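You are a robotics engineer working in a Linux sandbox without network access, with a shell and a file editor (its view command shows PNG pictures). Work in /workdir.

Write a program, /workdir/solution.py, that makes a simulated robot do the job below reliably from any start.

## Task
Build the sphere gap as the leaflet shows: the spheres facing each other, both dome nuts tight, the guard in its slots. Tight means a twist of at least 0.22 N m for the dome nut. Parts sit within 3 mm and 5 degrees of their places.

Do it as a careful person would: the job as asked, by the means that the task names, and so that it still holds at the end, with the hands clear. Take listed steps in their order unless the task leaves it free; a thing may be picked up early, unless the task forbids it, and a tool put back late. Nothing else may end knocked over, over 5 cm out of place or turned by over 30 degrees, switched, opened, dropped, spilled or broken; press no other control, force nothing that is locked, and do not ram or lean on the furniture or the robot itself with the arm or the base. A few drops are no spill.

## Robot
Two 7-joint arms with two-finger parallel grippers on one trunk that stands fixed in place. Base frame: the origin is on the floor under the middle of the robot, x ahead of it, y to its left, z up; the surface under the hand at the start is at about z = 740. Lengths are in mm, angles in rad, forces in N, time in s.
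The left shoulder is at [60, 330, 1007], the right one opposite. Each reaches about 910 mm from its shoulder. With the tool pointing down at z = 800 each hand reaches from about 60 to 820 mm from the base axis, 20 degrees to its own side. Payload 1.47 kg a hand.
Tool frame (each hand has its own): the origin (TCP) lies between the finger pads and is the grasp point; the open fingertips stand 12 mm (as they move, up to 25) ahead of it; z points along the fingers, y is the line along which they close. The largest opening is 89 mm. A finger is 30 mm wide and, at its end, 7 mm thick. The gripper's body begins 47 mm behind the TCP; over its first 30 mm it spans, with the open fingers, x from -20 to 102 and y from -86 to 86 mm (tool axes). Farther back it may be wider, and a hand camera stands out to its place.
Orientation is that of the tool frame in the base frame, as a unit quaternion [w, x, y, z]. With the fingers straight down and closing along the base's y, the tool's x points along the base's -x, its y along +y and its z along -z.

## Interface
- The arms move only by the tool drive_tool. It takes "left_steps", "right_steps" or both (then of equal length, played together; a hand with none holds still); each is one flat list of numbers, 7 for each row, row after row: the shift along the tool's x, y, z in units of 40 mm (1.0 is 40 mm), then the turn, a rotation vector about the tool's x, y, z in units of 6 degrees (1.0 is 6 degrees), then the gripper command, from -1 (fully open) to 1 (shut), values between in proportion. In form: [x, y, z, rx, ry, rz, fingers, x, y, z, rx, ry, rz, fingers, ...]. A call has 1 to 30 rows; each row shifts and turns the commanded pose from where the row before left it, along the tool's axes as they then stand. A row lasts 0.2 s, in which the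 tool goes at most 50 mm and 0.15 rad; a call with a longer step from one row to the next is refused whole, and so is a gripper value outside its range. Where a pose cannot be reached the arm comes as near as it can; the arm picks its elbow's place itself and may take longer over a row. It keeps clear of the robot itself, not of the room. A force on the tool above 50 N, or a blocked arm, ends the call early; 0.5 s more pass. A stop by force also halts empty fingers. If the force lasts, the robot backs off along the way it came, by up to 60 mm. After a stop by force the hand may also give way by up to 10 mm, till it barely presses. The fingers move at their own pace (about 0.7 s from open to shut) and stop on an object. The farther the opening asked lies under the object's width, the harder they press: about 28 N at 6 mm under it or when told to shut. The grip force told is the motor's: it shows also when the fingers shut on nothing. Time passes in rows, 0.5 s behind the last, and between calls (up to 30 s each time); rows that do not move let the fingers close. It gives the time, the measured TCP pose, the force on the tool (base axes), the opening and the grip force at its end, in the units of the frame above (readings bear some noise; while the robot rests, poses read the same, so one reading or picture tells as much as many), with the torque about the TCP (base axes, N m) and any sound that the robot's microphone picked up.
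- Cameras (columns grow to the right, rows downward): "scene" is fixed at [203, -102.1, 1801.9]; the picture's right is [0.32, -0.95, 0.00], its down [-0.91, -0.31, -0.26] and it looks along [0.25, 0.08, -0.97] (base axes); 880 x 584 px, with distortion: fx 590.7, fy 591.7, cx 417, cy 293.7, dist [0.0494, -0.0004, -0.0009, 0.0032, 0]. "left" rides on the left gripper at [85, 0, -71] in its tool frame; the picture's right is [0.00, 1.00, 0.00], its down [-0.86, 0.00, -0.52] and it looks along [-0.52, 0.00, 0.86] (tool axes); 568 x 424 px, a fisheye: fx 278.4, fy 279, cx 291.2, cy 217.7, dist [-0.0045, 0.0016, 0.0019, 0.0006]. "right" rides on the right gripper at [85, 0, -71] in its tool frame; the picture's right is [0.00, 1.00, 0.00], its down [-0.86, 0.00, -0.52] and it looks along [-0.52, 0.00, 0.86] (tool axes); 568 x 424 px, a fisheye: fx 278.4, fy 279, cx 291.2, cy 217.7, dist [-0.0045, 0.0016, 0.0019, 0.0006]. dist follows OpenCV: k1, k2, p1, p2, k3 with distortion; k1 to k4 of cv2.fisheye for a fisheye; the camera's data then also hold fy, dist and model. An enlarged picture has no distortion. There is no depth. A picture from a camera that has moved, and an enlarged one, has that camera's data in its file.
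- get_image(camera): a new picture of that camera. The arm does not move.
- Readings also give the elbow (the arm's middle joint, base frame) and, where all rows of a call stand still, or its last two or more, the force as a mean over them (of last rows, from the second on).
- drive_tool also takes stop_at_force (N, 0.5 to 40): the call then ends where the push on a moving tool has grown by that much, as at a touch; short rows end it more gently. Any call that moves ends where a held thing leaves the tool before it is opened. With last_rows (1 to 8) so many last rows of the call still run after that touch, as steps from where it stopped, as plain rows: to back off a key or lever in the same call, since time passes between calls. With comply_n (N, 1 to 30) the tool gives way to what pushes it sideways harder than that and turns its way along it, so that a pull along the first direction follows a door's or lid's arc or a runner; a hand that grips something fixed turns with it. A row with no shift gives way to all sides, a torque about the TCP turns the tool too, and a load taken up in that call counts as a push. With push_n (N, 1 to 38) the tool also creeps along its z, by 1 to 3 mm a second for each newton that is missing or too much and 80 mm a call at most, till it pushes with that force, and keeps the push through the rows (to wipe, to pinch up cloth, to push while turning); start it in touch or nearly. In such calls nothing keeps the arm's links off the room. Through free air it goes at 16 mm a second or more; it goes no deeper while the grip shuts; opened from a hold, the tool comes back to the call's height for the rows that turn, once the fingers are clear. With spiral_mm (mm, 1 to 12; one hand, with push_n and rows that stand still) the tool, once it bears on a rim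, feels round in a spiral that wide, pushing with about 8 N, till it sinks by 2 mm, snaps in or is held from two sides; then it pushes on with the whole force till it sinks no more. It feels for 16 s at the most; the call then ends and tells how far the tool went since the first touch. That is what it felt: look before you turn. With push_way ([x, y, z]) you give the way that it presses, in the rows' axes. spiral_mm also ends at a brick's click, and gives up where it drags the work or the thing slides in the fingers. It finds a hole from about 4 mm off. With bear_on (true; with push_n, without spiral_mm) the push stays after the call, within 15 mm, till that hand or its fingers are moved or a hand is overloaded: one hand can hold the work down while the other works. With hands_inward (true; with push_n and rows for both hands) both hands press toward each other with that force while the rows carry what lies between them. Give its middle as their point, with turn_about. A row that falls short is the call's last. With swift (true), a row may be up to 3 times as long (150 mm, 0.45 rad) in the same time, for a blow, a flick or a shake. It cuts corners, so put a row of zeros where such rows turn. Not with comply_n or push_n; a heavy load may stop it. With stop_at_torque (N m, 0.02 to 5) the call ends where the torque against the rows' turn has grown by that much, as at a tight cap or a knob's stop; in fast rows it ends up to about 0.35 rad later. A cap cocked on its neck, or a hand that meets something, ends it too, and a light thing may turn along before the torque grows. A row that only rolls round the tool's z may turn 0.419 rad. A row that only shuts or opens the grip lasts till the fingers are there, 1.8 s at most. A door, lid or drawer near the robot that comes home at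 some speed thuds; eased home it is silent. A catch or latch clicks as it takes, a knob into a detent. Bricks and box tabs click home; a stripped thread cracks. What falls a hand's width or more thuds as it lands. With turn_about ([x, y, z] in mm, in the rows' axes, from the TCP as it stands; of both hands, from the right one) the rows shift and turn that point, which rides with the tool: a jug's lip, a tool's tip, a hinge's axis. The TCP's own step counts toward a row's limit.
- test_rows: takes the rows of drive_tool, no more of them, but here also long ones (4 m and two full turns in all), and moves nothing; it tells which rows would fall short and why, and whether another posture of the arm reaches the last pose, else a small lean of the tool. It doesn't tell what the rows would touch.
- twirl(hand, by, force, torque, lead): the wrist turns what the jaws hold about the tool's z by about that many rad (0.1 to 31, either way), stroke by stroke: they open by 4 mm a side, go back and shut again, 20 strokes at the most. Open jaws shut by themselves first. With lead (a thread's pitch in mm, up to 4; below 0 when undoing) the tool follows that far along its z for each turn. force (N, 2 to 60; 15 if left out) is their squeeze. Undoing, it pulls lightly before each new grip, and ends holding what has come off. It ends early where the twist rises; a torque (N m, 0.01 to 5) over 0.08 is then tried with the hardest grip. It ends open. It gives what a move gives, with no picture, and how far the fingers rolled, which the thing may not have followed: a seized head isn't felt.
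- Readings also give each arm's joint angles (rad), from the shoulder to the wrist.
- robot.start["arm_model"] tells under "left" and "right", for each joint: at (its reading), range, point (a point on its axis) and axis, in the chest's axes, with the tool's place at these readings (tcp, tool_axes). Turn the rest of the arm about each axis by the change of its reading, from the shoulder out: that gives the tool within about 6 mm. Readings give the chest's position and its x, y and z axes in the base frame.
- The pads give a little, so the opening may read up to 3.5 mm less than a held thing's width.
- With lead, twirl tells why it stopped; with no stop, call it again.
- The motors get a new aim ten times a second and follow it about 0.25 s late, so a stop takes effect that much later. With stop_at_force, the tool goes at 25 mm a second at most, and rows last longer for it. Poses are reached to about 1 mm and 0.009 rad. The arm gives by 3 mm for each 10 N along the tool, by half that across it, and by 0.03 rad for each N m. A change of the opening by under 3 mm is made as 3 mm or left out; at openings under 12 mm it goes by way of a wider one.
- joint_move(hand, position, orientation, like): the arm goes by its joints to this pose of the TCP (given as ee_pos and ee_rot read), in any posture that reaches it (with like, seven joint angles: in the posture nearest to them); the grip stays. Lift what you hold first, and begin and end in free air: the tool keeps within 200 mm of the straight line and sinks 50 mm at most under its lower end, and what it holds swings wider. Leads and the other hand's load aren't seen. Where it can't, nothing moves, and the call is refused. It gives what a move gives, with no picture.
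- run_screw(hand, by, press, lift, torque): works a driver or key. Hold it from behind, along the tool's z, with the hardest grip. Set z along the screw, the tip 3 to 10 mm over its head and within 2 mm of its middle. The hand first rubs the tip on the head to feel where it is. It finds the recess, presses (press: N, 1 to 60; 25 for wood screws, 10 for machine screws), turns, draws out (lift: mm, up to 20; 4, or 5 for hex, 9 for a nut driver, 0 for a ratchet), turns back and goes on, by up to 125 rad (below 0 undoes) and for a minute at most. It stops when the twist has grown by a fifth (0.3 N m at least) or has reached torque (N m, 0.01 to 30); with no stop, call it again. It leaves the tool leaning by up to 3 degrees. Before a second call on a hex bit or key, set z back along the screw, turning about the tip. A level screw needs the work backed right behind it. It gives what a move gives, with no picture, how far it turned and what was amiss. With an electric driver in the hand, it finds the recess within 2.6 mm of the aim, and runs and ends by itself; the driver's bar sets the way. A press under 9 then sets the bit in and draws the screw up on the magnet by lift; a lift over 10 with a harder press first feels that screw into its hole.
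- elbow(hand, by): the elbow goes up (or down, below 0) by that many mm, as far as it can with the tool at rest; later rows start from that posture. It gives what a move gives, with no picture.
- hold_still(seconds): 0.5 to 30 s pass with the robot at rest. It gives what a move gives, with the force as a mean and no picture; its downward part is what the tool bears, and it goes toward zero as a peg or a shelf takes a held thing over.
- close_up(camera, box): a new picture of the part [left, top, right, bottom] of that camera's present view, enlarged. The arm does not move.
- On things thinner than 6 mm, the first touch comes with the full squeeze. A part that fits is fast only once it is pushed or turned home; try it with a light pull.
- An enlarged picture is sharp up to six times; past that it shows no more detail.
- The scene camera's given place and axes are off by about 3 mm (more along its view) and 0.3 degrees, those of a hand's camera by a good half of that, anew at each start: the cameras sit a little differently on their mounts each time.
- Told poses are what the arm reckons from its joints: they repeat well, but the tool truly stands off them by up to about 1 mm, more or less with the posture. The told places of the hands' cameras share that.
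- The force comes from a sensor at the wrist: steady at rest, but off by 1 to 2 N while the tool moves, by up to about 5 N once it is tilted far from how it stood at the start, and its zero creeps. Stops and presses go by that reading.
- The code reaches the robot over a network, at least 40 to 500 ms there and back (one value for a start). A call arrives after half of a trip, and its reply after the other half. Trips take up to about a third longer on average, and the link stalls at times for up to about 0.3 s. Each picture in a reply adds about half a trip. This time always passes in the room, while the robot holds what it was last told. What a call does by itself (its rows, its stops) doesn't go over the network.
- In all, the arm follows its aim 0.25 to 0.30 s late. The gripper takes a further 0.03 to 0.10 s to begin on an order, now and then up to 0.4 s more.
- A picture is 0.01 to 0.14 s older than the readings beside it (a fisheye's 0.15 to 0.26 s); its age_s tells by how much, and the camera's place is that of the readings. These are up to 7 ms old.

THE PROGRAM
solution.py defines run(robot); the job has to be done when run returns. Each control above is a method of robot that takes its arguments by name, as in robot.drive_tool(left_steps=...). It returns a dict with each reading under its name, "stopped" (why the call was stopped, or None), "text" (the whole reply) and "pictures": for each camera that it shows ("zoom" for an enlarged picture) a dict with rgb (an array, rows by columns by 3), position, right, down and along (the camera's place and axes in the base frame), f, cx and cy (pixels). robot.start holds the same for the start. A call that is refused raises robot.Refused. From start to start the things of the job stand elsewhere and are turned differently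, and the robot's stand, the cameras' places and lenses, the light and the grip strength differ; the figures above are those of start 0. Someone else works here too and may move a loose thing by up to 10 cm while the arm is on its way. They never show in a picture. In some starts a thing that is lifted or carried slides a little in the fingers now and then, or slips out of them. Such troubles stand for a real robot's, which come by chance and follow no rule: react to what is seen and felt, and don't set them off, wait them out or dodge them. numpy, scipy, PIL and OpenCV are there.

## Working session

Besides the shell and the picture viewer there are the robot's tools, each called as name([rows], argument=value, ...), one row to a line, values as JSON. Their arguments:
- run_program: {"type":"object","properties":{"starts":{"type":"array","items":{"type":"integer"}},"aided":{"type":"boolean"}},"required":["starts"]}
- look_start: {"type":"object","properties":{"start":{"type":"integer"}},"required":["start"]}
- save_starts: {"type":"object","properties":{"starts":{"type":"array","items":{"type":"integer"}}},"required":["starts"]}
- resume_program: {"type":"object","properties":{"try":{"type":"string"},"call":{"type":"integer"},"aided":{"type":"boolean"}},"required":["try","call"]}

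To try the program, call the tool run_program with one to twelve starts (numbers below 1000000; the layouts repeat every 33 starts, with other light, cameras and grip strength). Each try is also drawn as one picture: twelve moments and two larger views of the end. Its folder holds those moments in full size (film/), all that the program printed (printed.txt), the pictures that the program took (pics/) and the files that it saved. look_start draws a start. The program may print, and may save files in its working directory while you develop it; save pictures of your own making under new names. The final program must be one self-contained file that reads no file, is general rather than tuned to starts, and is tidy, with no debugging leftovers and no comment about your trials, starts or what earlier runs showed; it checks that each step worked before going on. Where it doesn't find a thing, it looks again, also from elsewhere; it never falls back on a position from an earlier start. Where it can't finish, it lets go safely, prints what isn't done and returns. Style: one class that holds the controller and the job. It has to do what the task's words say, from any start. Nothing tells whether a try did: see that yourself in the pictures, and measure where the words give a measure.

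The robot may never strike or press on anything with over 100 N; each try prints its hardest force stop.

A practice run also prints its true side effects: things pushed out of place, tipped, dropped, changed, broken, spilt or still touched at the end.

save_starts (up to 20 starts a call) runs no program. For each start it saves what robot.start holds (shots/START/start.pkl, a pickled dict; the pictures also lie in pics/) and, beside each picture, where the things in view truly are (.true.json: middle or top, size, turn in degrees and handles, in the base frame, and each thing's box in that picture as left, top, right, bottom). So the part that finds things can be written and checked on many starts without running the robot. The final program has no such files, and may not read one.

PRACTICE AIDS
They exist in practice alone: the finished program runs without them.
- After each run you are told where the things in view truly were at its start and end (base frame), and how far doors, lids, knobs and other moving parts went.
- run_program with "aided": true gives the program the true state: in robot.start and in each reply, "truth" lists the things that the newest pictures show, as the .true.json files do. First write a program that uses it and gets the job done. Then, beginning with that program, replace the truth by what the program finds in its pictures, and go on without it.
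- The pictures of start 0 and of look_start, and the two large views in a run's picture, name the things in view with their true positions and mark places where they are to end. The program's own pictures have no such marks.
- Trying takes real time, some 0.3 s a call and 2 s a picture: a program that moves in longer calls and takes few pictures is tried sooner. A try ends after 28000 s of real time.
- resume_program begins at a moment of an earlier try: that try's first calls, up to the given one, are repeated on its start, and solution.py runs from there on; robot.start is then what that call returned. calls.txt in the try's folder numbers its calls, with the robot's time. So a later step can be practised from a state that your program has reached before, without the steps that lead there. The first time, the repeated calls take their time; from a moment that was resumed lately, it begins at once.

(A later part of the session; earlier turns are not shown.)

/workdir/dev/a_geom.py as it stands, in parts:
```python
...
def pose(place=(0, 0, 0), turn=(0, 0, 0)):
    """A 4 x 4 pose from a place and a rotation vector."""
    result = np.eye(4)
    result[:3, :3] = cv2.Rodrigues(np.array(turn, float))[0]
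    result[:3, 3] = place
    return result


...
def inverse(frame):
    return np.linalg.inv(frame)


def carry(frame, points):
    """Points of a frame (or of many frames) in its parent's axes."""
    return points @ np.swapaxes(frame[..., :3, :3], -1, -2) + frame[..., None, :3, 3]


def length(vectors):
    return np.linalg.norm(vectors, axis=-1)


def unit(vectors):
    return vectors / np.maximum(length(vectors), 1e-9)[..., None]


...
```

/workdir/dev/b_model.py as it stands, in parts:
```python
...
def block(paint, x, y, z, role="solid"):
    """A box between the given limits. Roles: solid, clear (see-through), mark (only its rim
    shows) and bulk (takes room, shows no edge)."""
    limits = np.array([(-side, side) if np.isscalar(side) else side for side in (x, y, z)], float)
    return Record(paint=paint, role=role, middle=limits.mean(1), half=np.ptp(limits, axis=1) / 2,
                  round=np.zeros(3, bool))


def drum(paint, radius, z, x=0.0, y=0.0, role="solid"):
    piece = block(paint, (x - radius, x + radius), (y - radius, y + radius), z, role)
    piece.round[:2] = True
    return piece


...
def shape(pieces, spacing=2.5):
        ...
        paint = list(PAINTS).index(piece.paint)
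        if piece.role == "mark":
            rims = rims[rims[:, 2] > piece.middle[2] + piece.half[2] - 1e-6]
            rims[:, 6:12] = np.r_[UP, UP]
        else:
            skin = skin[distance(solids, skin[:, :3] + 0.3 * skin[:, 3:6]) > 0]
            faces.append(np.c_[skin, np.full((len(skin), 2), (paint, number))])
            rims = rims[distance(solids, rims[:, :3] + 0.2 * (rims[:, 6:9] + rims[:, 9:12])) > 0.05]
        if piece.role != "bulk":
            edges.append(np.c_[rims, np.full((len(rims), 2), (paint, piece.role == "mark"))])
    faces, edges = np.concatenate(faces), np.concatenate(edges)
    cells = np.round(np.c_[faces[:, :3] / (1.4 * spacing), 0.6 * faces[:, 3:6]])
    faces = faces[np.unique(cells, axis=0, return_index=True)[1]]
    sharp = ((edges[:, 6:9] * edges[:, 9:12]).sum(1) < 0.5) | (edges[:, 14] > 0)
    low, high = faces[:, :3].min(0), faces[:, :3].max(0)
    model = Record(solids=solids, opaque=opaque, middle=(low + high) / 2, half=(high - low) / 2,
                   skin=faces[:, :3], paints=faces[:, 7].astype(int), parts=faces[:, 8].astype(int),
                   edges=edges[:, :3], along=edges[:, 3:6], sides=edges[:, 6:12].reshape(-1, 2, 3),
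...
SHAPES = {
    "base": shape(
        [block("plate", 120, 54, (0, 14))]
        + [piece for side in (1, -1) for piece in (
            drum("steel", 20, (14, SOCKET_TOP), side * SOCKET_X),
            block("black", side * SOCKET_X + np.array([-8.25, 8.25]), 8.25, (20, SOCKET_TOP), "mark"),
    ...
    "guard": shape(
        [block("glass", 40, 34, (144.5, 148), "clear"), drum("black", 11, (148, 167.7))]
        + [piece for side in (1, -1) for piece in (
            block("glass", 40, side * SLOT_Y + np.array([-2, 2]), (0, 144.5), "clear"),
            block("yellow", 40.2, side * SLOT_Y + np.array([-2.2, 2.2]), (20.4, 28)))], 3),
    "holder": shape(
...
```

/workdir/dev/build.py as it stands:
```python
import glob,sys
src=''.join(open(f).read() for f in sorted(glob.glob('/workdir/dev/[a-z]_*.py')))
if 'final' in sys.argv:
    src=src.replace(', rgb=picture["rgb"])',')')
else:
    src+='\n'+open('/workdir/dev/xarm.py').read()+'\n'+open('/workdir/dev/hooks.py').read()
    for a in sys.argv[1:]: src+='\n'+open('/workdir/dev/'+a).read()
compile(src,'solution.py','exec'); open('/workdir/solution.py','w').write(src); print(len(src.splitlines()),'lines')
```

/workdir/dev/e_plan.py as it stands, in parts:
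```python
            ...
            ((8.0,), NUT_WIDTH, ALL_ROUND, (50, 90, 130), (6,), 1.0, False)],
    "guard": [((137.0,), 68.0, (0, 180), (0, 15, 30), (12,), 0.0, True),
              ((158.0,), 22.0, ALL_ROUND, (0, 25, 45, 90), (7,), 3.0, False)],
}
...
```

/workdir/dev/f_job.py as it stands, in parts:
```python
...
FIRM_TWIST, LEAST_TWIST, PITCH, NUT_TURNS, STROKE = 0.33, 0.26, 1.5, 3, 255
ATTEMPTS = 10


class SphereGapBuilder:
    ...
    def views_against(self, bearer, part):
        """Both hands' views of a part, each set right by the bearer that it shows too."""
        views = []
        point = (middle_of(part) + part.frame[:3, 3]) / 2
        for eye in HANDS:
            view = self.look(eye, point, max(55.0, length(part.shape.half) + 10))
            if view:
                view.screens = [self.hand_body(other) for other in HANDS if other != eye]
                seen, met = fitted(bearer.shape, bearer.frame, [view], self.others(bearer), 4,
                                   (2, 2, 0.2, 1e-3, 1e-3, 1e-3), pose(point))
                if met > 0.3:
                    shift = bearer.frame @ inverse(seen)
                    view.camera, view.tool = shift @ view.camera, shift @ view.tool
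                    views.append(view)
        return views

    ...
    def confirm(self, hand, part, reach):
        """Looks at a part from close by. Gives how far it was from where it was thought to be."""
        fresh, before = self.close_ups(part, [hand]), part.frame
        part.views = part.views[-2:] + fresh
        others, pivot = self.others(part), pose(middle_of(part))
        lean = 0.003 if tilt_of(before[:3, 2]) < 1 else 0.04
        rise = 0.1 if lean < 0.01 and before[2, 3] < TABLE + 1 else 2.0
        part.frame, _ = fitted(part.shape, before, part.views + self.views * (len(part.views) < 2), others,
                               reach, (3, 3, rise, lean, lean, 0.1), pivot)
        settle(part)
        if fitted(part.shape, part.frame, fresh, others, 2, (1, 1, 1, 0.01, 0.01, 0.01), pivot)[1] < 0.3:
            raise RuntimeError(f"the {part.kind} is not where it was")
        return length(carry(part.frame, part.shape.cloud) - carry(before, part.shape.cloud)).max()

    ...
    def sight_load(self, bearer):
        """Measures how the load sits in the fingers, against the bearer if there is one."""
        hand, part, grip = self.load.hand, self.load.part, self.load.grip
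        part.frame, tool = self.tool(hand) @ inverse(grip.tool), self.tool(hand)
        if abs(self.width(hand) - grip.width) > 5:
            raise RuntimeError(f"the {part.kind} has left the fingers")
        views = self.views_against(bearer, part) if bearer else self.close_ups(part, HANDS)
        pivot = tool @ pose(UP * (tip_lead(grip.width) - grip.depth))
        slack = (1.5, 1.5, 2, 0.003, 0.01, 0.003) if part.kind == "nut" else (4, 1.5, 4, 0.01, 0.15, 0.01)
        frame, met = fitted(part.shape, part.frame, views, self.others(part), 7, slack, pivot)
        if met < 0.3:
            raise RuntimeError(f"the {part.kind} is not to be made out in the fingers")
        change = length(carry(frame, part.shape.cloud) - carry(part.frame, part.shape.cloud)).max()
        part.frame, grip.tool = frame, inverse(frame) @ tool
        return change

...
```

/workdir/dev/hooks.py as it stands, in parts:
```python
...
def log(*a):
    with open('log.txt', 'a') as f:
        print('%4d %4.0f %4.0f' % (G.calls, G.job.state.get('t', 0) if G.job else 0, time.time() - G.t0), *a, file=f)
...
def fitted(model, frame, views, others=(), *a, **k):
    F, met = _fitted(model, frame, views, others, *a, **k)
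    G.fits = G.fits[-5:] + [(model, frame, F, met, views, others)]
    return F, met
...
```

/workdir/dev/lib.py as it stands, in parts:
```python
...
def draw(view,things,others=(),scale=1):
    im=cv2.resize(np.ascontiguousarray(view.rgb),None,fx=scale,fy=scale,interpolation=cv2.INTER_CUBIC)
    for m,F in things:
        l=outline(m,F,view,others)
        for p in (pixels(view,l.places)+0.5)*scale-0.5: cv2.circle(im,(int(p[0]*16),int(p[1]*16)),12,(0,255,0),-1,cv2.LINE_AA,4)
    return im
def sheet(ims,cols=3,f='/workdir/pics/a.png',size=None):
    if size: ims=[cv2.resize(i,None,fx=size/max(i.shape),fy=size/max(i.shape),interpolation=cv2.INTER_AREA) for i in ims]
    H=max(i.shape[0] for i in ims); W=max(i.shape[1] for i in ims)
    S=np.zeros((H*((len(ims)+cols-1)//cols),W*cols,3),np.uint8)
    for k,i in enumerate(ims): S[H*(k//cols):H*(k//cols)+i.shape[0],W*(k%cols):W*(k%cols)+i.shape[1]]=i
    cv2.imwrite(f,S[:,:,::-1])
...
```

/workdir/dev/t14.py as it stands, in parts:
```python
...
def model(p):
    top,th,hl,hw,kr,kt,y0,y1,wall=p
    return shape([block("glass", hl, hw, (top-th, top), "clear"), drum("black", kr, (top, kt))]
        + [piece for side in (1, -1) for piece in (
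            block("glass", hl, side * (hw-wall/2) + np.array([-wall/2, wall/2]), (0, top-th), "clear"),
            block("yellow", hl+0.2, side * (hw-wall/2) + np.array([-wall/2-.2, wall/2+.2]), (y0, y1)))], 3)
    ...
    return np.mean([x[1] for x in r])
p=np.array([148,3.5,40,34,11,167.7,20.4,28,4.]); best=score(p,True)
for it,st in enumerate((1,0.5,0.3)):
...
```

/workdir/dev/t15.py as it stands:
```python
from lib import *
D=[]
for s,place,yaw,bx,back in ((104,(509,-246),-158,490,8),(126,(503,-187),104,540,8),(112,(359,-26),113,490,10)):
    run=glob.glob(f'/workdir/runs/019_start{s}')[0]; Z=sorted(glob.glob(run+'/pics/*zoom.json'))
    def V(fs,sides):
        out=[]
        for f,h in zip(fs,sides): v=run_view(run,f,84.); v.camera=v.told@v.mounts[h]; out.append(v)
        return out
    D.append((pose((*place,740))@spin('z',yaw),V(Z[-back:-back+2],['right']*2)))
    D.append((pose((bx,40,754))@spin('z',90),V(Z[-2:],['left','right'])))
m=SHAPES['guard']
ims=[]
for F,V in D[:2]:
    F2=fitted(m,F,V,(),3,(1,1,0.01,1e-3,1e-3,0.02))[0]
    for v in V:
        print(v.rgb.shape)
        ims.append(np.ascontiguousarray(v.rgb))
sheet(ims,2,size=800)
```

View /workdir/pics/a.png

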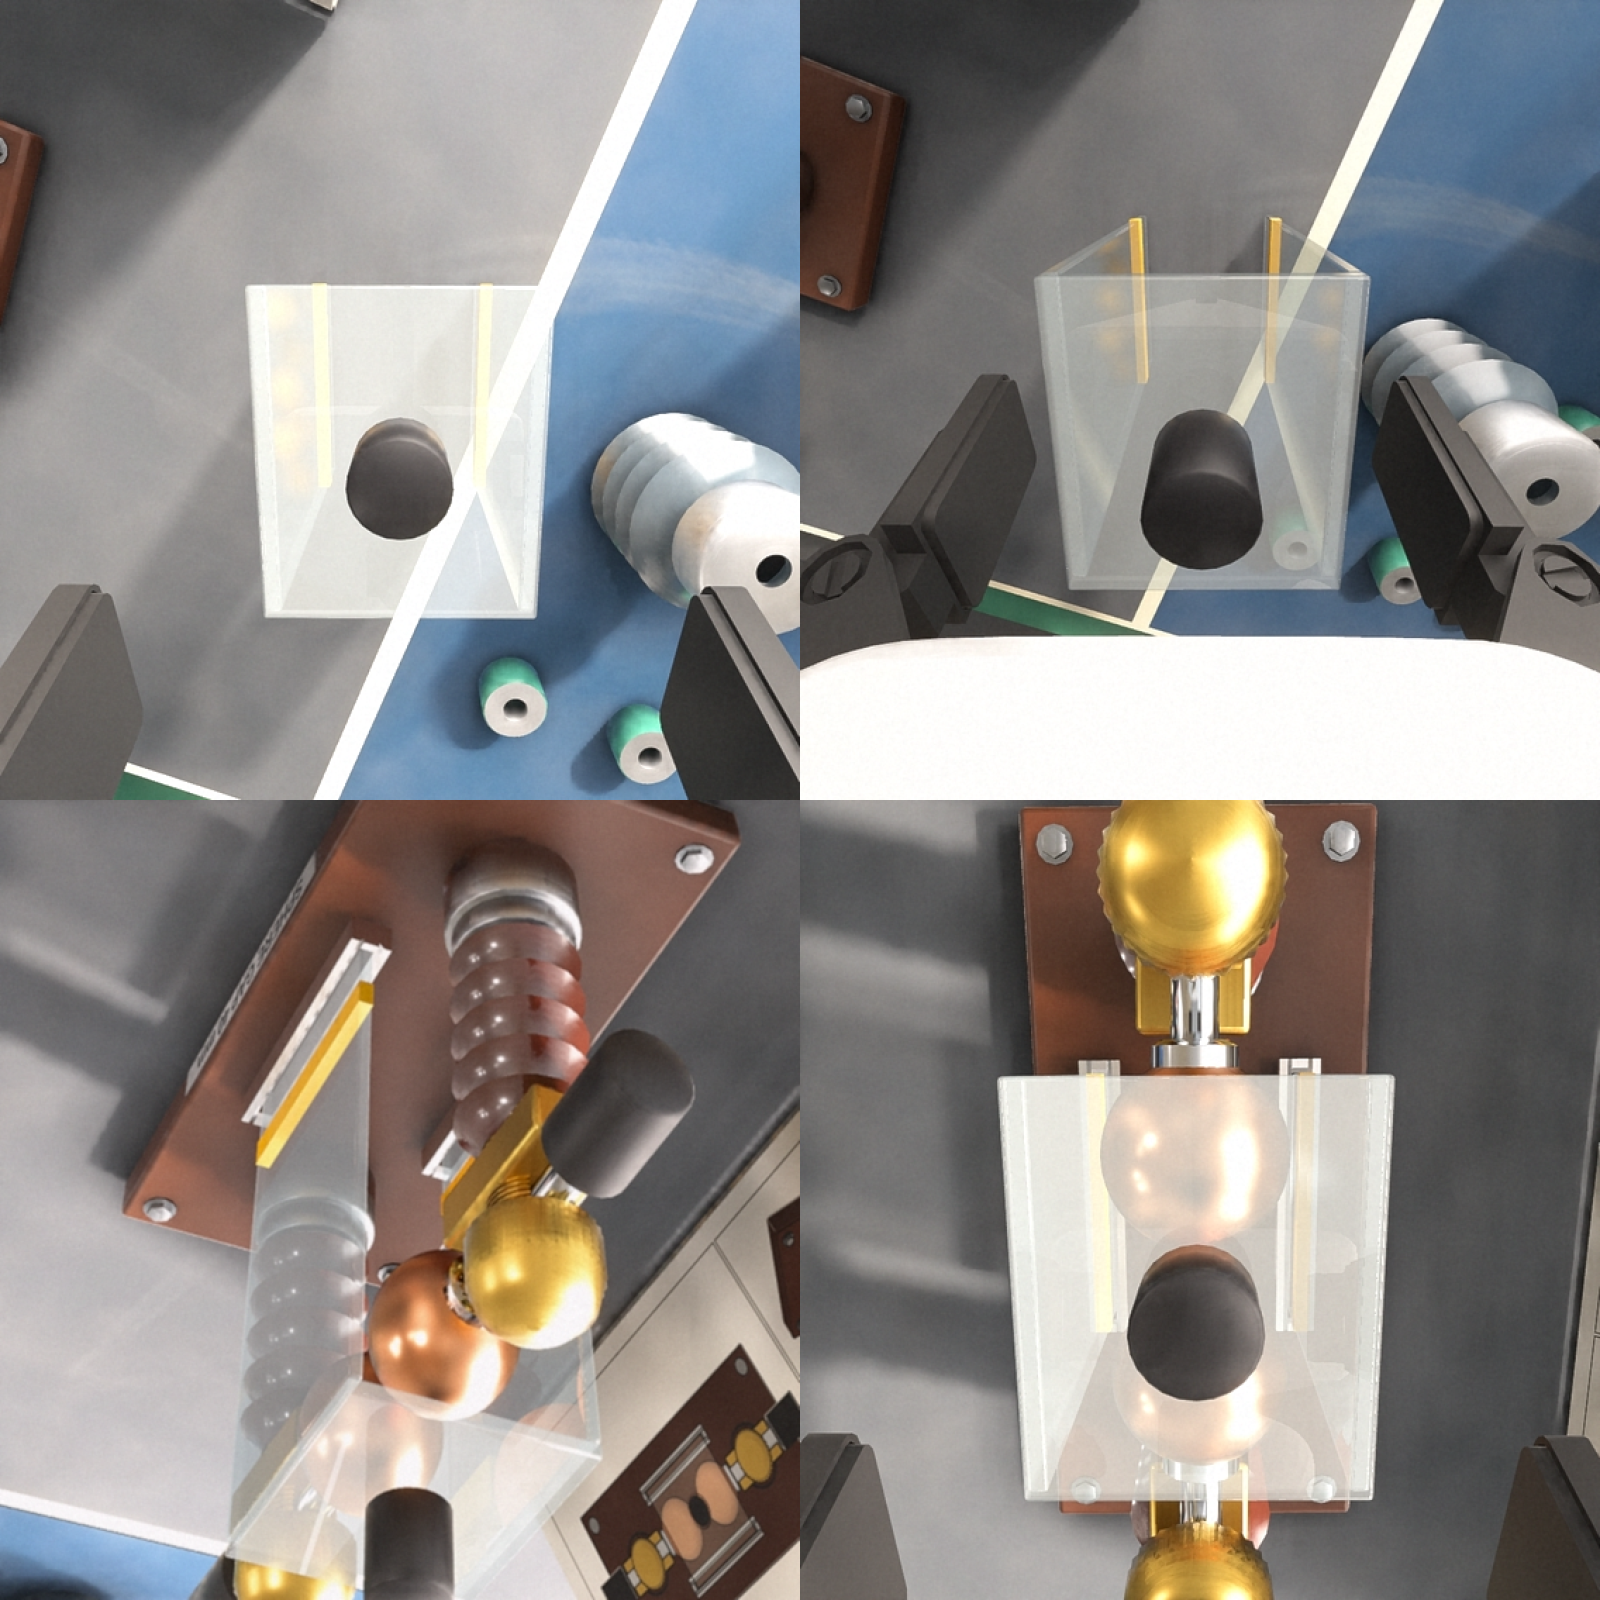

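```bash
cd /workdir/dev; cat > t16.py <<'E'
from lib import *
exec(open('t15.py').read().split("m=SHAPES")[0].split('\n',1)[1])
def ray(v,p):
    p=(np.array(p)+.5)*568/800-.5
    d=np.r_[(p-v.centre)/v.focus,1]; return v.camera[:3,3],unit(v.camera[:3,:3]@d)
def tri(rs):
    A=sum(np.eye(3)-np.outer(d,d) for o,d in rs); b=sum((np.eye(3)-np.outer(d,d))@o for o,d in rs); return np.linalg.solve(A,b)
F,V=D[0]
for a,b in (((247,286),(235,277)),((553,287),(571,274)),((267,617),(270,589)),((537,617),(542,590))):
    print(carry(inverse(F),tri([ray(V[0],a),ray(V[1],b)])[None]))
print([carry(inverse(F),v.camera[None,:3,3]) for v in V])
F,V=D[1]
for a,b in (((599,1452-800),(1000-800,1077-800)),((362,1380-800),(1000-800,1077-800)),((362,1380-800),(1394-800,1076-800)),((599,1452-800),(1394-800,1076-800))):
    rs=[ray(V[0],a),ray(V[1],b)]; p=tri(rs)
    print(carry(inverse(F),p[None]),[length(np.cross(p-o,d)).round(1) for o,d in rs])
m=SHAPES['guard']
sheet([draw(v,[(m,F)],(),2) for F,V in D[:2] for v in V],2,size=900)
E
timeout 300 python3 t16.py
```

```text
[[-40.04 -33.37 143.17]]
[[-40.1   34.18 146.25]]
[[ 38.79 -32.93 145.97]]
[[ 38.29  33.98 147.29]]
[array([[-40.26,   1.54, 302.9 ]]), array([[-59.6 ,   2.76, 234.81]])]
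[[ 55.76   5.55 168.16]] [np.float64(25.5), np.float64(25.5)]
[[ 41.26  31.88 142.28]] [np.float64(0.9), np.float64(0.9)]
[[ 31.76  -6.19 135.8 ]] [np.float64(31.4), np.float64(31.4)]
[[ 39.63 -34.37 142.88]] [np.float64(1.3), np.float64(1.3)]
```

View /workdir/pics/a.png

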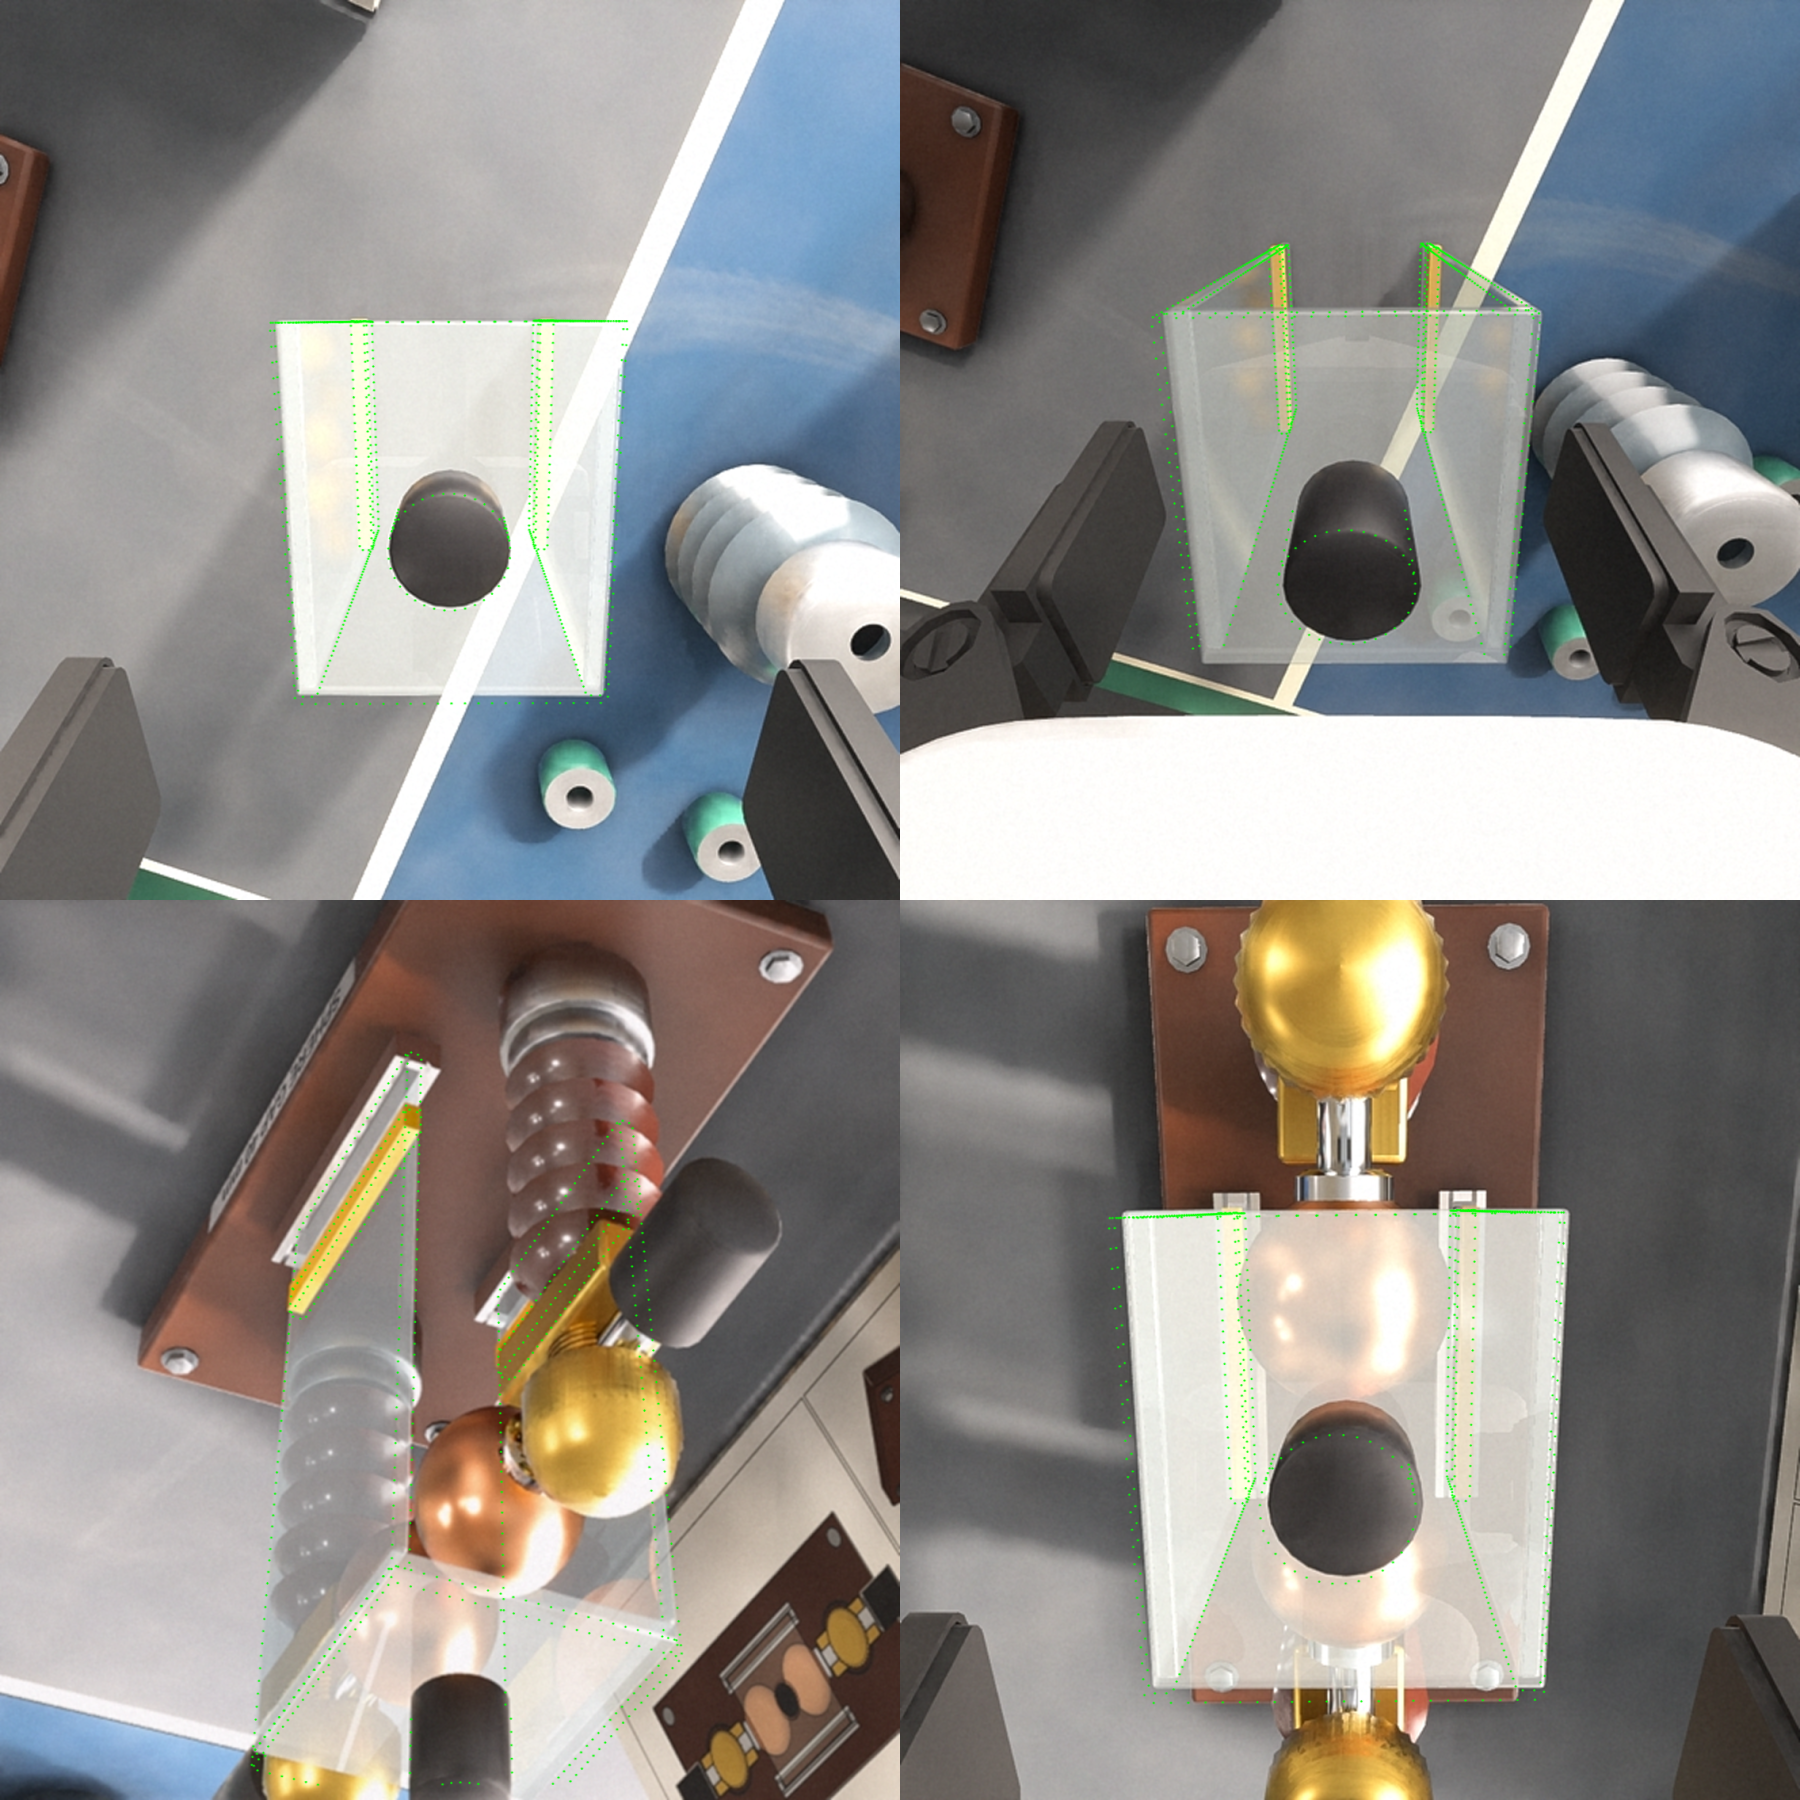

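```bash
cd /workdir/dev; sed -i 's/p=np.array(\[148,3.5,40,34,11,167.7,20.4,28,4.\])/p=np.array([144,4,40,34,11,167.5,20.4,28,4.])/; s/drum("black", kr, (top, kt))/drum("black", kr, (top+0.3, kt))/' t14.py; timeout 560 python3 t14.py
```

```text
[np.float64(0.42), np.float64(0.29), np.float64(0.49), np.float64(0.36), np.float64(0.47), np.float64(0.4)] [np.float64(741.1), np.float64(754.7), np.float64(741.2), np.float64(755.7), np.float64(740.9), np.float64(755.0)]
[146.    4.   40.   34.   11.  167.5  21.4  28.    4. ] 0.4312657282579479
[145.5   3.5  40.   34.   10.5 167.5  20.9  28.    4. ] 0.44577410736400774
[145.2   3.5  40.   34.   10.5 167.5  20.9  28.    4. ] 0.4492113908532378
[np.float64(0.44), np.float64(0.33), np.float64(0.55), np.float64(0.41), np.float64(0.51), np.float64(0.44)] [np.float64(740.2), np.float64(753.3), np.float64(740.2), np.float64(754.3), np.float64(739.8), np.float64(753.8)]
```

```bash
cd /workdir/dev; python3 - <<'E'
s=open('b_model.py').read()
s=s.replace('''[block("glass", 40, 34, (144.5, 148), "clear"), drum("black", 11, (148, 167.7))]''','''[block("glass", 40, 34, (141.6, 145.2), "clear"), drum("black", 10.7, (145.5, 167.6))]''')
s=s.replace('''(0, 144.5), "clear")''','''(0, 141.6), "clear")''').replace('(20.4, 28)','(20.9, 28)')
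s=s.replace('''        if piece.role != "bulk":
            edges.append''','''        rims[:, 12] *= 0.5 if piece.role == "clear" else 1
        if piece.role != "bulk":
            edges.append''')
open('b_model.py','w').write(s)
s=open('e_plan.py').read()
s=s.replace('((137.0,), 68.0','((135.0,), 68.0').replace('((158.0,), 22.0','((157.0,), 21.6')
open('e_plan.py','w').write(s)
E
cat > t17.py <<'E'
from lib import *
exec(open('t15.py').read().split("m=SHAPES")[0].split('\n',1)[1])
m=SHAPES['guard']
for F,V in D:
    r=fitted(m,F,V,(),5,(2,2,2,.03,.03,0.05)); print(r[0][:3,3]-F[:3,3],round(r[1],2),[round(fitted(m,r[0],[v],(),2,(1,1,1,.01,.01,.01))[1],2) for v in V],
      'wrong',[round(fitted(m,pose(d)@F,V,(),2,(1,1,1,.01,.01,.01))[1],2) for d in ((12,7,0),(-25,20,0),(0,-40,0))])
E
timeout 300 python3 t17.py; cat t2.py; sed -n 1,3p par.sh
```

```text
[ 0.62 -0.11 -0.13] 0.49 [np.float64(0.44), np.float64(0.54)] wrong [np.float64(0.23), np.float64(0.05), np.float64(0.04)]
[-0.4   0.6  -0.99] 0.36 [np.float64(0.38), np.float64(0.43)] wrong [np.float64(0.1), np.float64(0.1), np.float64(0.15)]
[-0.02  0.6   0.03] 0.6 [np.float64(0.52), np.float64(0.6)] wrong [np.float64(0.06), np.float64(0.07), np.float64(0.06)]
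[-0.22  1.62  0.46] 0.49 [np.float64(0.4), np.float64(0.53)] wrong [np.float64(0.1), np.float64(0.12), np.float64(0.2)]
[ 0.34 -0.56 -0.32] 0.57 [np.float64(0.5), np.float64(0.56)] wrong [np.float64(0.07), np.float64(0.04), np.float64(0.03)]
[ 0.58 -0.74 -0.35] 0.51 [np.float64(0.45), np.float64(0.5)] wrong [np.float64(0.11), np.float64(0.12), np.float64(0.2)]
from lib import *
args=sys.argv[1:]
SS=ALL[int(args[0][1])::2] if args[0][0]=='p' else [int(a) for a in args]
for s in SS:
    V,W,T,cal=prep(s); t0=time.time()
    things=[]; out=f'{s} '
    for k,n in (('base',1),('leaflet',1),('holder',1),('guard',1),('post',2),('electrode',2),('nut',2)):
        st=KINDS[k].step; t1=time.time()
        if k=='base': P=grid(np.arange(330,720,st),np.arange(-250,300,st))
        else: P=grid(np.arange(-220,300,st),np.arange(-370,340,st))+things[0].frame[:3,3]*(1,1,0)
        C=list(candidates(k,P,W,2*n+1))
        for i in range(n):
            sc=likeness(SHAPES[k],np.array(C),W); F=C.pop(sc.argmax())
            G,met=fitted(SHAPES[k],F,W,things,reach=5,slack=np.array(KINDS[k].spread)+[0,0,.3,.002,.002,.002],pivot=pose(carry(F,SHAPES[k].middle[None])[0]))
            th=Record(kind=k,shape=SHAPES[k],frame=G); things.append(th); claim(th,W)
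            d,a=miss(k,G,T); bad=d>5 or a>8
            out+='%s%.2f'%(k[0],sc.max())+(' [!%.0f/%.0f>%.0f/%.0f] '%(*miss(k,F,T),d,a) if bad else ' ')
            if i==n-1 and n>1: out+='(%.2f) '%likeness(SHAPES[k],np.array(C),W).max()
    pickle.dump([(t.kind,t.frame) for t in things],open(f'cache/found{s}.pkl','wb'))
    print(out,'%.0fs'%(time.time()-t0),flush=True)
    if len(SS)==1:
        sheet([draw(v,[(t.shape,t.frame) for t in things]) for v in W[2:8]],2)
cd /workdir/dev; export OMP_NUM_THREADS=1 OPENBLAS_NUM_THREADS=1; python3 $1 p0 > o0.txt 2>&1 & python3 $1 p1 > o1.txt 2>&1; wait; sort -n o0.txt o1.txt
```

```bash
cd /workdir/dev; python3 - <<'E'
s=open('f_job.py').read()
s=s.replace('< 0.3:\n            raise RuntimeError(f"the {part.kind} is not where','< ENOUGH_EDGES:\n            raise RuntimeError(f"the {part.kind} is not where')
s=s.replace('met > 0.3','met > ENOUGH_EDGES').replace('met < 0.3','met < ENOUGH_EDGES')
s=s.replace('ATTEMPTS = 10\n','ATTEMPTS, ENOUGH_EDGES = 10, 0.28\n')
open('f_job.py','w').write(s)
E
grep -n "ENOUGH" f_job.py | wc -l
cat > sm.py <<'E'
import sys,glob,re
for run in sorted(glob.glob(f'/workdir/runs/{sys.argv[1]}_*')):
    L=open(run+'/log.txt').read().splitlines(); out=[]; errs=[]; mets=[]; tq=0
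    for l in L:
        w=l.split()
        if len(w)<4: out.append('\n  ?'+l); continue
        if w[3]=='PLAN':
            m=re.search(r'cost (\S+) care (\S+) w(\d+).*tilt (\S+)',l); k=w[6].split('[')[0]
            out.append(('*' if w[4]=='PARK' else '')+k[0]+w[5][0].upper()+('(%s)'%m[4] if max(map(int,m[4].split('/')))>13 else '')+('!' if m[2]!='1.0' else '')+('w'+m[3] if m[3] not in('24','33','68') else ''))
        elif w[3] in('TROUBLE','STOP','NOTE'): out.append('\n  <'+' '.join(w[:2]+w[3:])[:170]+'>\n  ')
        elif w[3]=='survey': out.append('S')
        elif w[3]=='lower' and float(w[4])>2.2: out.append('x%.0f'%float(w[4]))
        elif w[3]=='pick' and w[4]=='False': out.append('replan')
        elif w[3]=='roll' and w[4]=='1.5': tq=max(tq,float(re.findall(r'(-?[\d.]+)\]',l)[-1]))
        elif w[3]=='tightened': out.append('T%.2f'%tq); tq=0
        elif w[3]=='sight' and float(w[4])>4: out.append('slid%.0f@%s'%(float(w[4]),w[0]))
        elif w[3]=='END': out.append('END calls %s sim %s real %s'%tuple(w[:3]))
        m=re.search(r'ERR\[(.*?)\]',l)
        if m and w[3]!='survey': errs.append((max(abs(float(x)) for x in m[1].split()),w[0]))
        m=re.search(r'met (\S+)',l)
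        if m: mets.append((float(m[1]),w[0]))
    print(run.split('/')[-1],' '.join(out),'| worst err',max(errs,default=''),'least met',min(mets,default=''))
E
python3 sm.py 019; python3 build.py
```

```text
6
019_start102 S pL x14 pL eR(15/1) eL nR T0.36 *nR(15/15) nR T0.34 gR(15/15) S END calls 412 sim 601 real 888 | worst err (3.0, '392') least met (0.3, '370')
019_start104 S *eL pL pL eL eR nR(15/15) T0.39 nR T0.31 gR(15/15) END calls 379 sim 588 real 829 | worst err (2.2, '377') least met (0.36, '38')
019_start112 S pL pL eL(10/15) eL nR T0.36 nR T0.41 gR x6 END calls 356 sim 669 real 888 | worst err (1.8, '354') least met (0.47, '322')
019_start126 S pL pL eL eL nR T0.36 nR T0.33 gR END calls 335 sim 604 real 817 | worst err (2.3, '89') least met (0.49, '56')
1688 lines
```

run_program(starts=[99,108,117,121,123,130], aided=true)

```text
start 99: the program ran to its end; ended at 862 s after 453 calls; force stops 0; side effects: none; picture: runs/020_start99/film.png
truly, at the start (base frame, mm): electrode post middle [708.0, 260.0, 759.0], turned -62.0 degrees; sphere electrode middle [395.0, 152.0, 757.0], turned -100.0 degrees; electrode post middle [419.0, 15.0, 802.0], turned -16.0 degrees; sphere electrode middle [571.0, 95.0, 764.0], turned -8.0 degrees; spark guard middle [527.0, -224.0, 824.0], turned -129.0 degrees; dome nut middle [466.0, -130.0, 752.0], turned -88.0 degrees; dome nut middle [367.0, -114.0, 752.0], turned 49.0 degrees; electrode holder middle [529.0, 216.0, 760.0], turned -78.0 degrees; varistor middle [440.0, -400.0, 751.0], turned -90.0 degrees; arrester housing middle [560.0, -420.0, 791.0], turned -90.0 degrees; varistor middle [440.0, -470.0, 751.0], turned -90.0 degrees; leaflet middle [767.0, -56.0, 873.0], turned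 -89.0 degrees; varistor middle [440.0, -540.0, 751.0], turned -90.0 degrees
truly, at the end (base frame, mm): electrode post middle [540.0, -85.0, 818.0], turned 89.0 degrees; sphere electrode middle [541.0, 61.0, 867.0], turned -89.0 degrees; electrode post middle [540.0, 64.0, 818.0], turned -90.0 degrees; sphere electrode middle [540.0, -81.0, 867.0], turned 88.0 degrees; spark guard middle [540.0, -11.0, 838.0], turned -90.0 degrees; dome nut middle [540.0, -85.0, 884.0], turned -155.0 degrees; dome nut middle [540.0, 64.0, 884.0], turned 48.0 degrees; varistor middle [440.0, -400.0, 751.0], turned -90.0 degrees; arrester housing middle [560.0, -420.0, 791.0], turned -90.0 degrees; varistor middle [440.0, -470.0, 751.0], turned -90.0 degrees; electrode holder middle [529.0, 216.0, 760.0], turned -78.0 degrees; varistor middle [440.0, -540.0, 751.0], turned -90.0 degrees; varistor middle [560.0, -520.0, 751.0], turned -90.0 degrees
The sphere gap is built.

start 108: the program ran to its end; ended at 877 s after 512 calls; force stops 0; side effects: none; picture: runs/020_start108/film.png
truly, at the start (base frame, mm): electrode post middle [523.0, 28.0, 802.0], turned -22.0 degrees; sphere electrode middle [276.0, 20.0, 757.0], turned 108.0 degrees; electrode post middle [261.0, -4.0, 775.0], turned 9.0 degrees; sphere electrode middle [367.0, 259.0, 777.0], turned -79.0 degrees; spark guard middle [316.0, -105.0, 824.0], turned 90.0 degrees; dome nut middle [453.0, -141.0, 752.0], turned -160.0 degrees; dome nut middle [451.0, -210.0, 752.0], turned 56.0 degrees; arrester housing middle [460.0, -370.0, 791.0], turned -90.0 degrees; leaflet middle [674.0, 40.0, 873.0], turned -90.0 degrees; varistor middle [340.0, -350.0, 751.0], turned -90.0 degrees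; varistor middle [340.0, -420.0, 751.0], turned -90.0 degrees; electrode holder middle [371.0, 264.0, 760.0], turned -79.0 degrees; varistor middle [460.0, -470.0, 751.0], turned -90.0 degrees; varistor middle [340.0, -490.0, 751.0], turned -90.0 degrees
truly, at the end (base frame, mm): electrode post middle [440.0, -35.0, 818.0], turned -91.0 degrees; sphere electrode middle [440.0, -30.0, 867.0], turned 89.0 degrees; electrode post middle [440.0, 115.0, 818.0], turned -91.0 degrees; sphere electrode middle [440.0, 111.0, 867.0], turned -91.0 degrees; spark guard middle [440.0, 40.0, 838.0], turned 90.0 degrees; dome nut middle [440.0, -35.0, 884.0], turned -147.0 degrees; dome nut middle [440.0, 115.0, 884.0], turned -37.0 degrees; varistor middle [340.0, -350.0, 751.0], turned -90.0 degrees; arrester housing middle [460.0, -370.0, 791.0], turned -90.0 degrees; varistor middle [340.0, -420.0, 751.0], turned -90.0 degrees; electrode holder middle [371.0, 264.0, 760.0], turned -79.0 degrees; varistor middle [340.0, -490.0, 751.0], turned -90.0 degrees; varistor middle [460.0, -470.0, 751.0], turned -90.0 degrees
Trouble: the left hand fell short of its goal.
Trouble: the electrode is not where it was.
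Trouble: the right hand was stopped: stopped in row 11 (right hand): the held thing left the tool; the commanded pose is now the measured one.
Trouble: the right hand was stopped: stopped in row 5 (right hand): the held thing left the tool; the commanded pose is now the measured one.
The sphere gap is built.

start 117: the program ran to its end; ended at 634 s after 396 calls; force stops 0; side effects: none; picture: runs/020_start117/film.png
truly, at the start (base frame, mm): electrode post middle [320.0, 150.0, 802.0], turned 66.0 degrees; sphere electrode middle [324.0, -39.0, 757.0], turned 55.0 degrees; electrode post middle [519.0, 118.0, 782.0], turned -88.0 degrees; sphere electrode middle [476.0, 158.0, 778.0], turned 30.0 degrees; spark guard middle [486.0, -287.0, 824.0], turned 132.0 degrees; dome nut middle [392.0, -208.0, 752.0], turned -59.0 degrees; dome nut middle [386.0, -319.0, 752.0], turned -134.0 degrees; arrester housing middle [510.0, -470.0, 791.0], turned -90.0 degrees; varistor middle [390.0, -450.0, 751.0], turned -90.0 degrees; electrode holder middle [471.0, 177.0, 760.0], turned -88.0 degrees; varistor middle [390.0, -520.0, 751.0], turned -90.0 degrees; varistor middle [510.0, -570.0, 751.0], turned -90.0 degrees; varistor middle [390.0, -590.0, 751.0], turned -90.0 degrees; leaflet middle [751.0, -115.0, 873.0], turned -80.0 degrees
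truly, at the end (base frame, mm): electrode post middle [490.0, -135.0, 818.0], turned 89.0 degrees; sphere electrode middle [490.0, -132.0, 867.0], turned 89.0 degrees; electrode post middle [490.0, 15.0, 818.0], turned -91.0 degrees; sphere electrode middle [489.0, 10.0, 867.0], turned -91.0 degrees; spark guard middle [490.0, -60.0, 838.0], turned 90.0 degrees; dome nut middle [490.0, -135.0, 884.0], turned -52.0 degrees; dome nut middle [490.0, 15.0, 884.0], turned -135.0 degrees; varistor middle [390.0, -450.0, 751.0], turned -90.0 degrees; arrester housing middle [510.0, -470.0, 791.0], turned -90.0 degrees; varistor middle [390.0, -520.0, 751.0], turned -90.0 degrees; electrode holder middle [470.0, 178.0, 760.0], turned -87.0 degrees; varistor middle [390.0, -590.0, 751.0], turned -90.0 degrees; varistor middle [510.0, -570.0, 751.0], turned -90.0 degrees
Trouble: the nut is not where it was.
The sphere gap is built.

start 121: the program ran to its end; ended at 718 s after 292 calls; force stops 0; side effects: gap post0 on the floor; picture: runs/020_start121/film.png
truly, at the start (base frame, mm): electrode post middle [299.0, 252.0, 759.0], turned 83.0 degrees; sphere electrode middle [455.0, 14.0, 769.0], turned -168.0 degrees; electrode post middle [582.0, -69.0, 802.0], turned 19.0 degrees; sphere electrode middle [491.0, 179.0, 761.0], turned -107.0 degrees; spark guard middle [552.0, -271.0, 824.0], turned -132.0 degrees; dome nut middle [329.0, -199.0, 752.0], turned 57.0 degrees; dome nut middle [397.0, -260.0, 752.0], turned 58.0 degrees; arrester housing middle [510.0, -420.0, 791.0], turned -90.0 degrees; electrode holder middle [483.0, 226.0, 760.0], turned -93.0 degrees; varistor middle [390.0, -400.0, 751.0], turned -90.0 degrees; leaflet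 middle [734.0, -23.0, 873.0], turned -87.0 degrees; varistor middle [510.0, -520.0, 751.0], turned -90.0 degrees; varistor middle [390.0, -470.0, 751.0], turned -90.0 degrees; varistor middle [390.0, -540.0, 751.0], turned -90.0 degrees
truly, at the end (base frame, mm): electrode post middle [-3.0, 318.0, 19.0], turned 165.0 degrees; sphere electrode middle [332.0, 9.0, 757.0], turned -100.0 degrees; electrode post middle [490.0, -85.0, 818.0], turned 89.0 degrees; sphere electrode middle [351.0, 129.0, 757.0], turned 140.0 degrees; spark guard middle [552.0, -271.0, 824.0], turned -132.0 degrees; dome nut middle [329.0, -199.0, 752.0], turned 57.0 degrees; dome nut middle [397.0, -260.0, 752.0], turned 58.0 degrees; varistor middle [390.0, -400.0, 751.0], turned -90.0 degrees; arrester housing middle [510.0, -420.0, 791.0], turned -90.0 degrees; varistor middle [390.0, -470.0, 751.0], turned -90.0 degrees; electrode holder middle [482.0, 226.0, 760.0], turned -94.0 degrees; varistor middle [390.0, -540.0, 751.0], turned -90.0 degrees; varistor middle [510.0, -520.0, 751.0], turned -90.0 degrees
Trouble: the post is not where it was.
Trouble: the left hand was stopped: stopped in row 5 (left hand): the held thing left the tool; the commanded pose is now the measured one.
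Trouble: no post can be brought to its seat.
Trouble: no post can be brought to its seat.
Trouble: no post can be brought to its seat.
Trouble: no post can be brought to its seat.
Trouble: no post can be brought to its seat.
Trouble: no post can be brought to its seat.
Trouble: no post can be brought to its seat.
Trouble: no post can be brought to its seat.
Not finished: the step 'post' and those after it are not done.

start 123: the program ran to its end; ended at 860 s after 494 calls; force stops 0; side effects: none; picture: runs/020_start123/film.png
truly, at the start (base frame, mm): electrode post middle [611.0, 216.0, 759.0], turned -79.0 degrees; sphere electrode middle [368.0, -22.0, 757.0], turned 168.0 degrees; electrode post middle [540.0, -31.0, 816.0], turned -4.0 degrees; sphere electrode middle [376.0, 190.0, 765.0], turned -70.0 degrees; spark guard middle [538.0, -343.0, 824.0], turned 112.0 degrees; dome nut middle [426.0, -219.0, 752.0], turned -57.0 degrees; dome nut middle [501.0, -249.0, 752.0], turned 119.0 degrees; electrode holder middle [430.0, 172.0, 760.0], turned -86.0 degrees; arrester housing middle [510.0, -470.0, 791.0], turned -90.0 degrees; varistor middle [390.0, -450.0, 751.0], turned -90.0 degrees; varistor middle [390.0, -520.0, 751.0], turned -90.0 degrees; varistor middle [510.0, -570.0, 751.0], turned -90.0 degrees; varistor middle [390.0, -590.0, 751.0], turned -90.0 degrees; leaflet middle [744.0, -126.0, 873.0], turned -78.0 degrees
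truly, at the end (base frame, mm): electrode post middle [490.0, -135.0, 818.0], turned -91.0 degrees; sphere electrode middle [490.0, -131.0, 867.0], turned 89.0 degrees; electrode post middle [490.0, 15.0, 818.0], turned -91.0 degrees; sphere electrode middle [489.0, 10.0, 867.0], turned -92.0 degrees; spark guard middle [490.0, -60.0, 838.0], turned 90.0 degrees; dome nut middle [490.0, -135.0, 884.0], turned -45.0 degrees; dome nut middle [490.0, 15.0, 884.0], turned 113.0 degrees; varistor middle [390.0, -450.0, 751.0], turned -90.0 degrees; arrester housing middle [510.0, -470.0, 791.0], turned -90.0 degrees; varistor middle [390.0, -520.0, 751.0], turned -90.0 degrees; electrode holder middle [430.0, 172.0, 760.0], turned -86.0 degrees; varistor middle [390.0, -590.0, 751.0], turned -90.0 degrees; varistor middle [510.0, -570.0, 751.0], turned -90.0 degrees
Trouble: no post can be brought to its seat.
Trouble: the nut is not in its seat.
The sphere gap is built.

start 130: the program ran to its end; ended at 787 s after 416 calls; force stops 0; side effects: none; picture: runs/020_start130/film.png
truly, at the start (base frame, mm): electrode post middle [363.0, 13.0, 763.0], turned -53.0 degrees; sphere electrode middle [346.0, -134.0, 757.0], turned 14.0 degrees; electrode post middle [630.0, 211.0, 802.0], turned 74.0 degrees; sphere electrode middle [396.0, 143.0, 777.0], turned -85.0 degrees; spark guard middle [535.0, -277.0, 824.0], turned 125.0 degrees; dome nut middle [385.0, -50.0, 752.0], turned -95.0 degrees; dome nut middle [380.0, -279.0, 752.0], turned 9.0 degrees; electrode holder middle [401.0, 148.0, 760.0], turned -85.0 degrees; leaflet middle [713.0, -51.0, 873.0], turned -89.0 degrees; arrester housing middle [510.0, -470.0, 791.0], turned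 -90.0 degrees; varistor middle [390.0, -450.0, 751.0], turned -90.0 degrees; varistor middle [390.0, -520.0, 751.0], turned -90.0 degrees
truly, at the end (base frame, mm): electrode post middle [490.0, -135.0, 818.0], turned -90.0 degrees; sphere electrode middle [491.0, -131.0, 867.0], turned 88.0 degrees; electrode post middle [490.0, 15.0, 818.0], turned 90.0 degrees; sphere electrode middle [489.0, 11.0, 867.0], turned -91.0 degrees; spark guard middle [490.0, -61.0, 838.0], turned 90.0 degrees; dome nut middle [490.0, 15.0, 884.0], turned -97.0 degrees; dome nut middle [490.0, -135.0, 884.0], turned -22.0 degrees; varistor middle [390.0, -450.0, 751.0], turned -90.0 degrees; arrester housing middle [510.0, -470.0, 791.0], turned -90.0 degrees; varistor middle [390.0, -520.0, 751.0], turned -90.0 degrees; electrode holder middle [401.0, 148.0, 760.0], turned -85.0 degrees; varistor middle [390.0, -590.0, 751.0], turned -90.0 degrees; varistor middle [510.0, -570.0, 751.0], turned -90.0 degrees
Trouble: the post is not to be made out in the fingers.
Trouble: the nut is not where it was.
The sphere gap is built.
```

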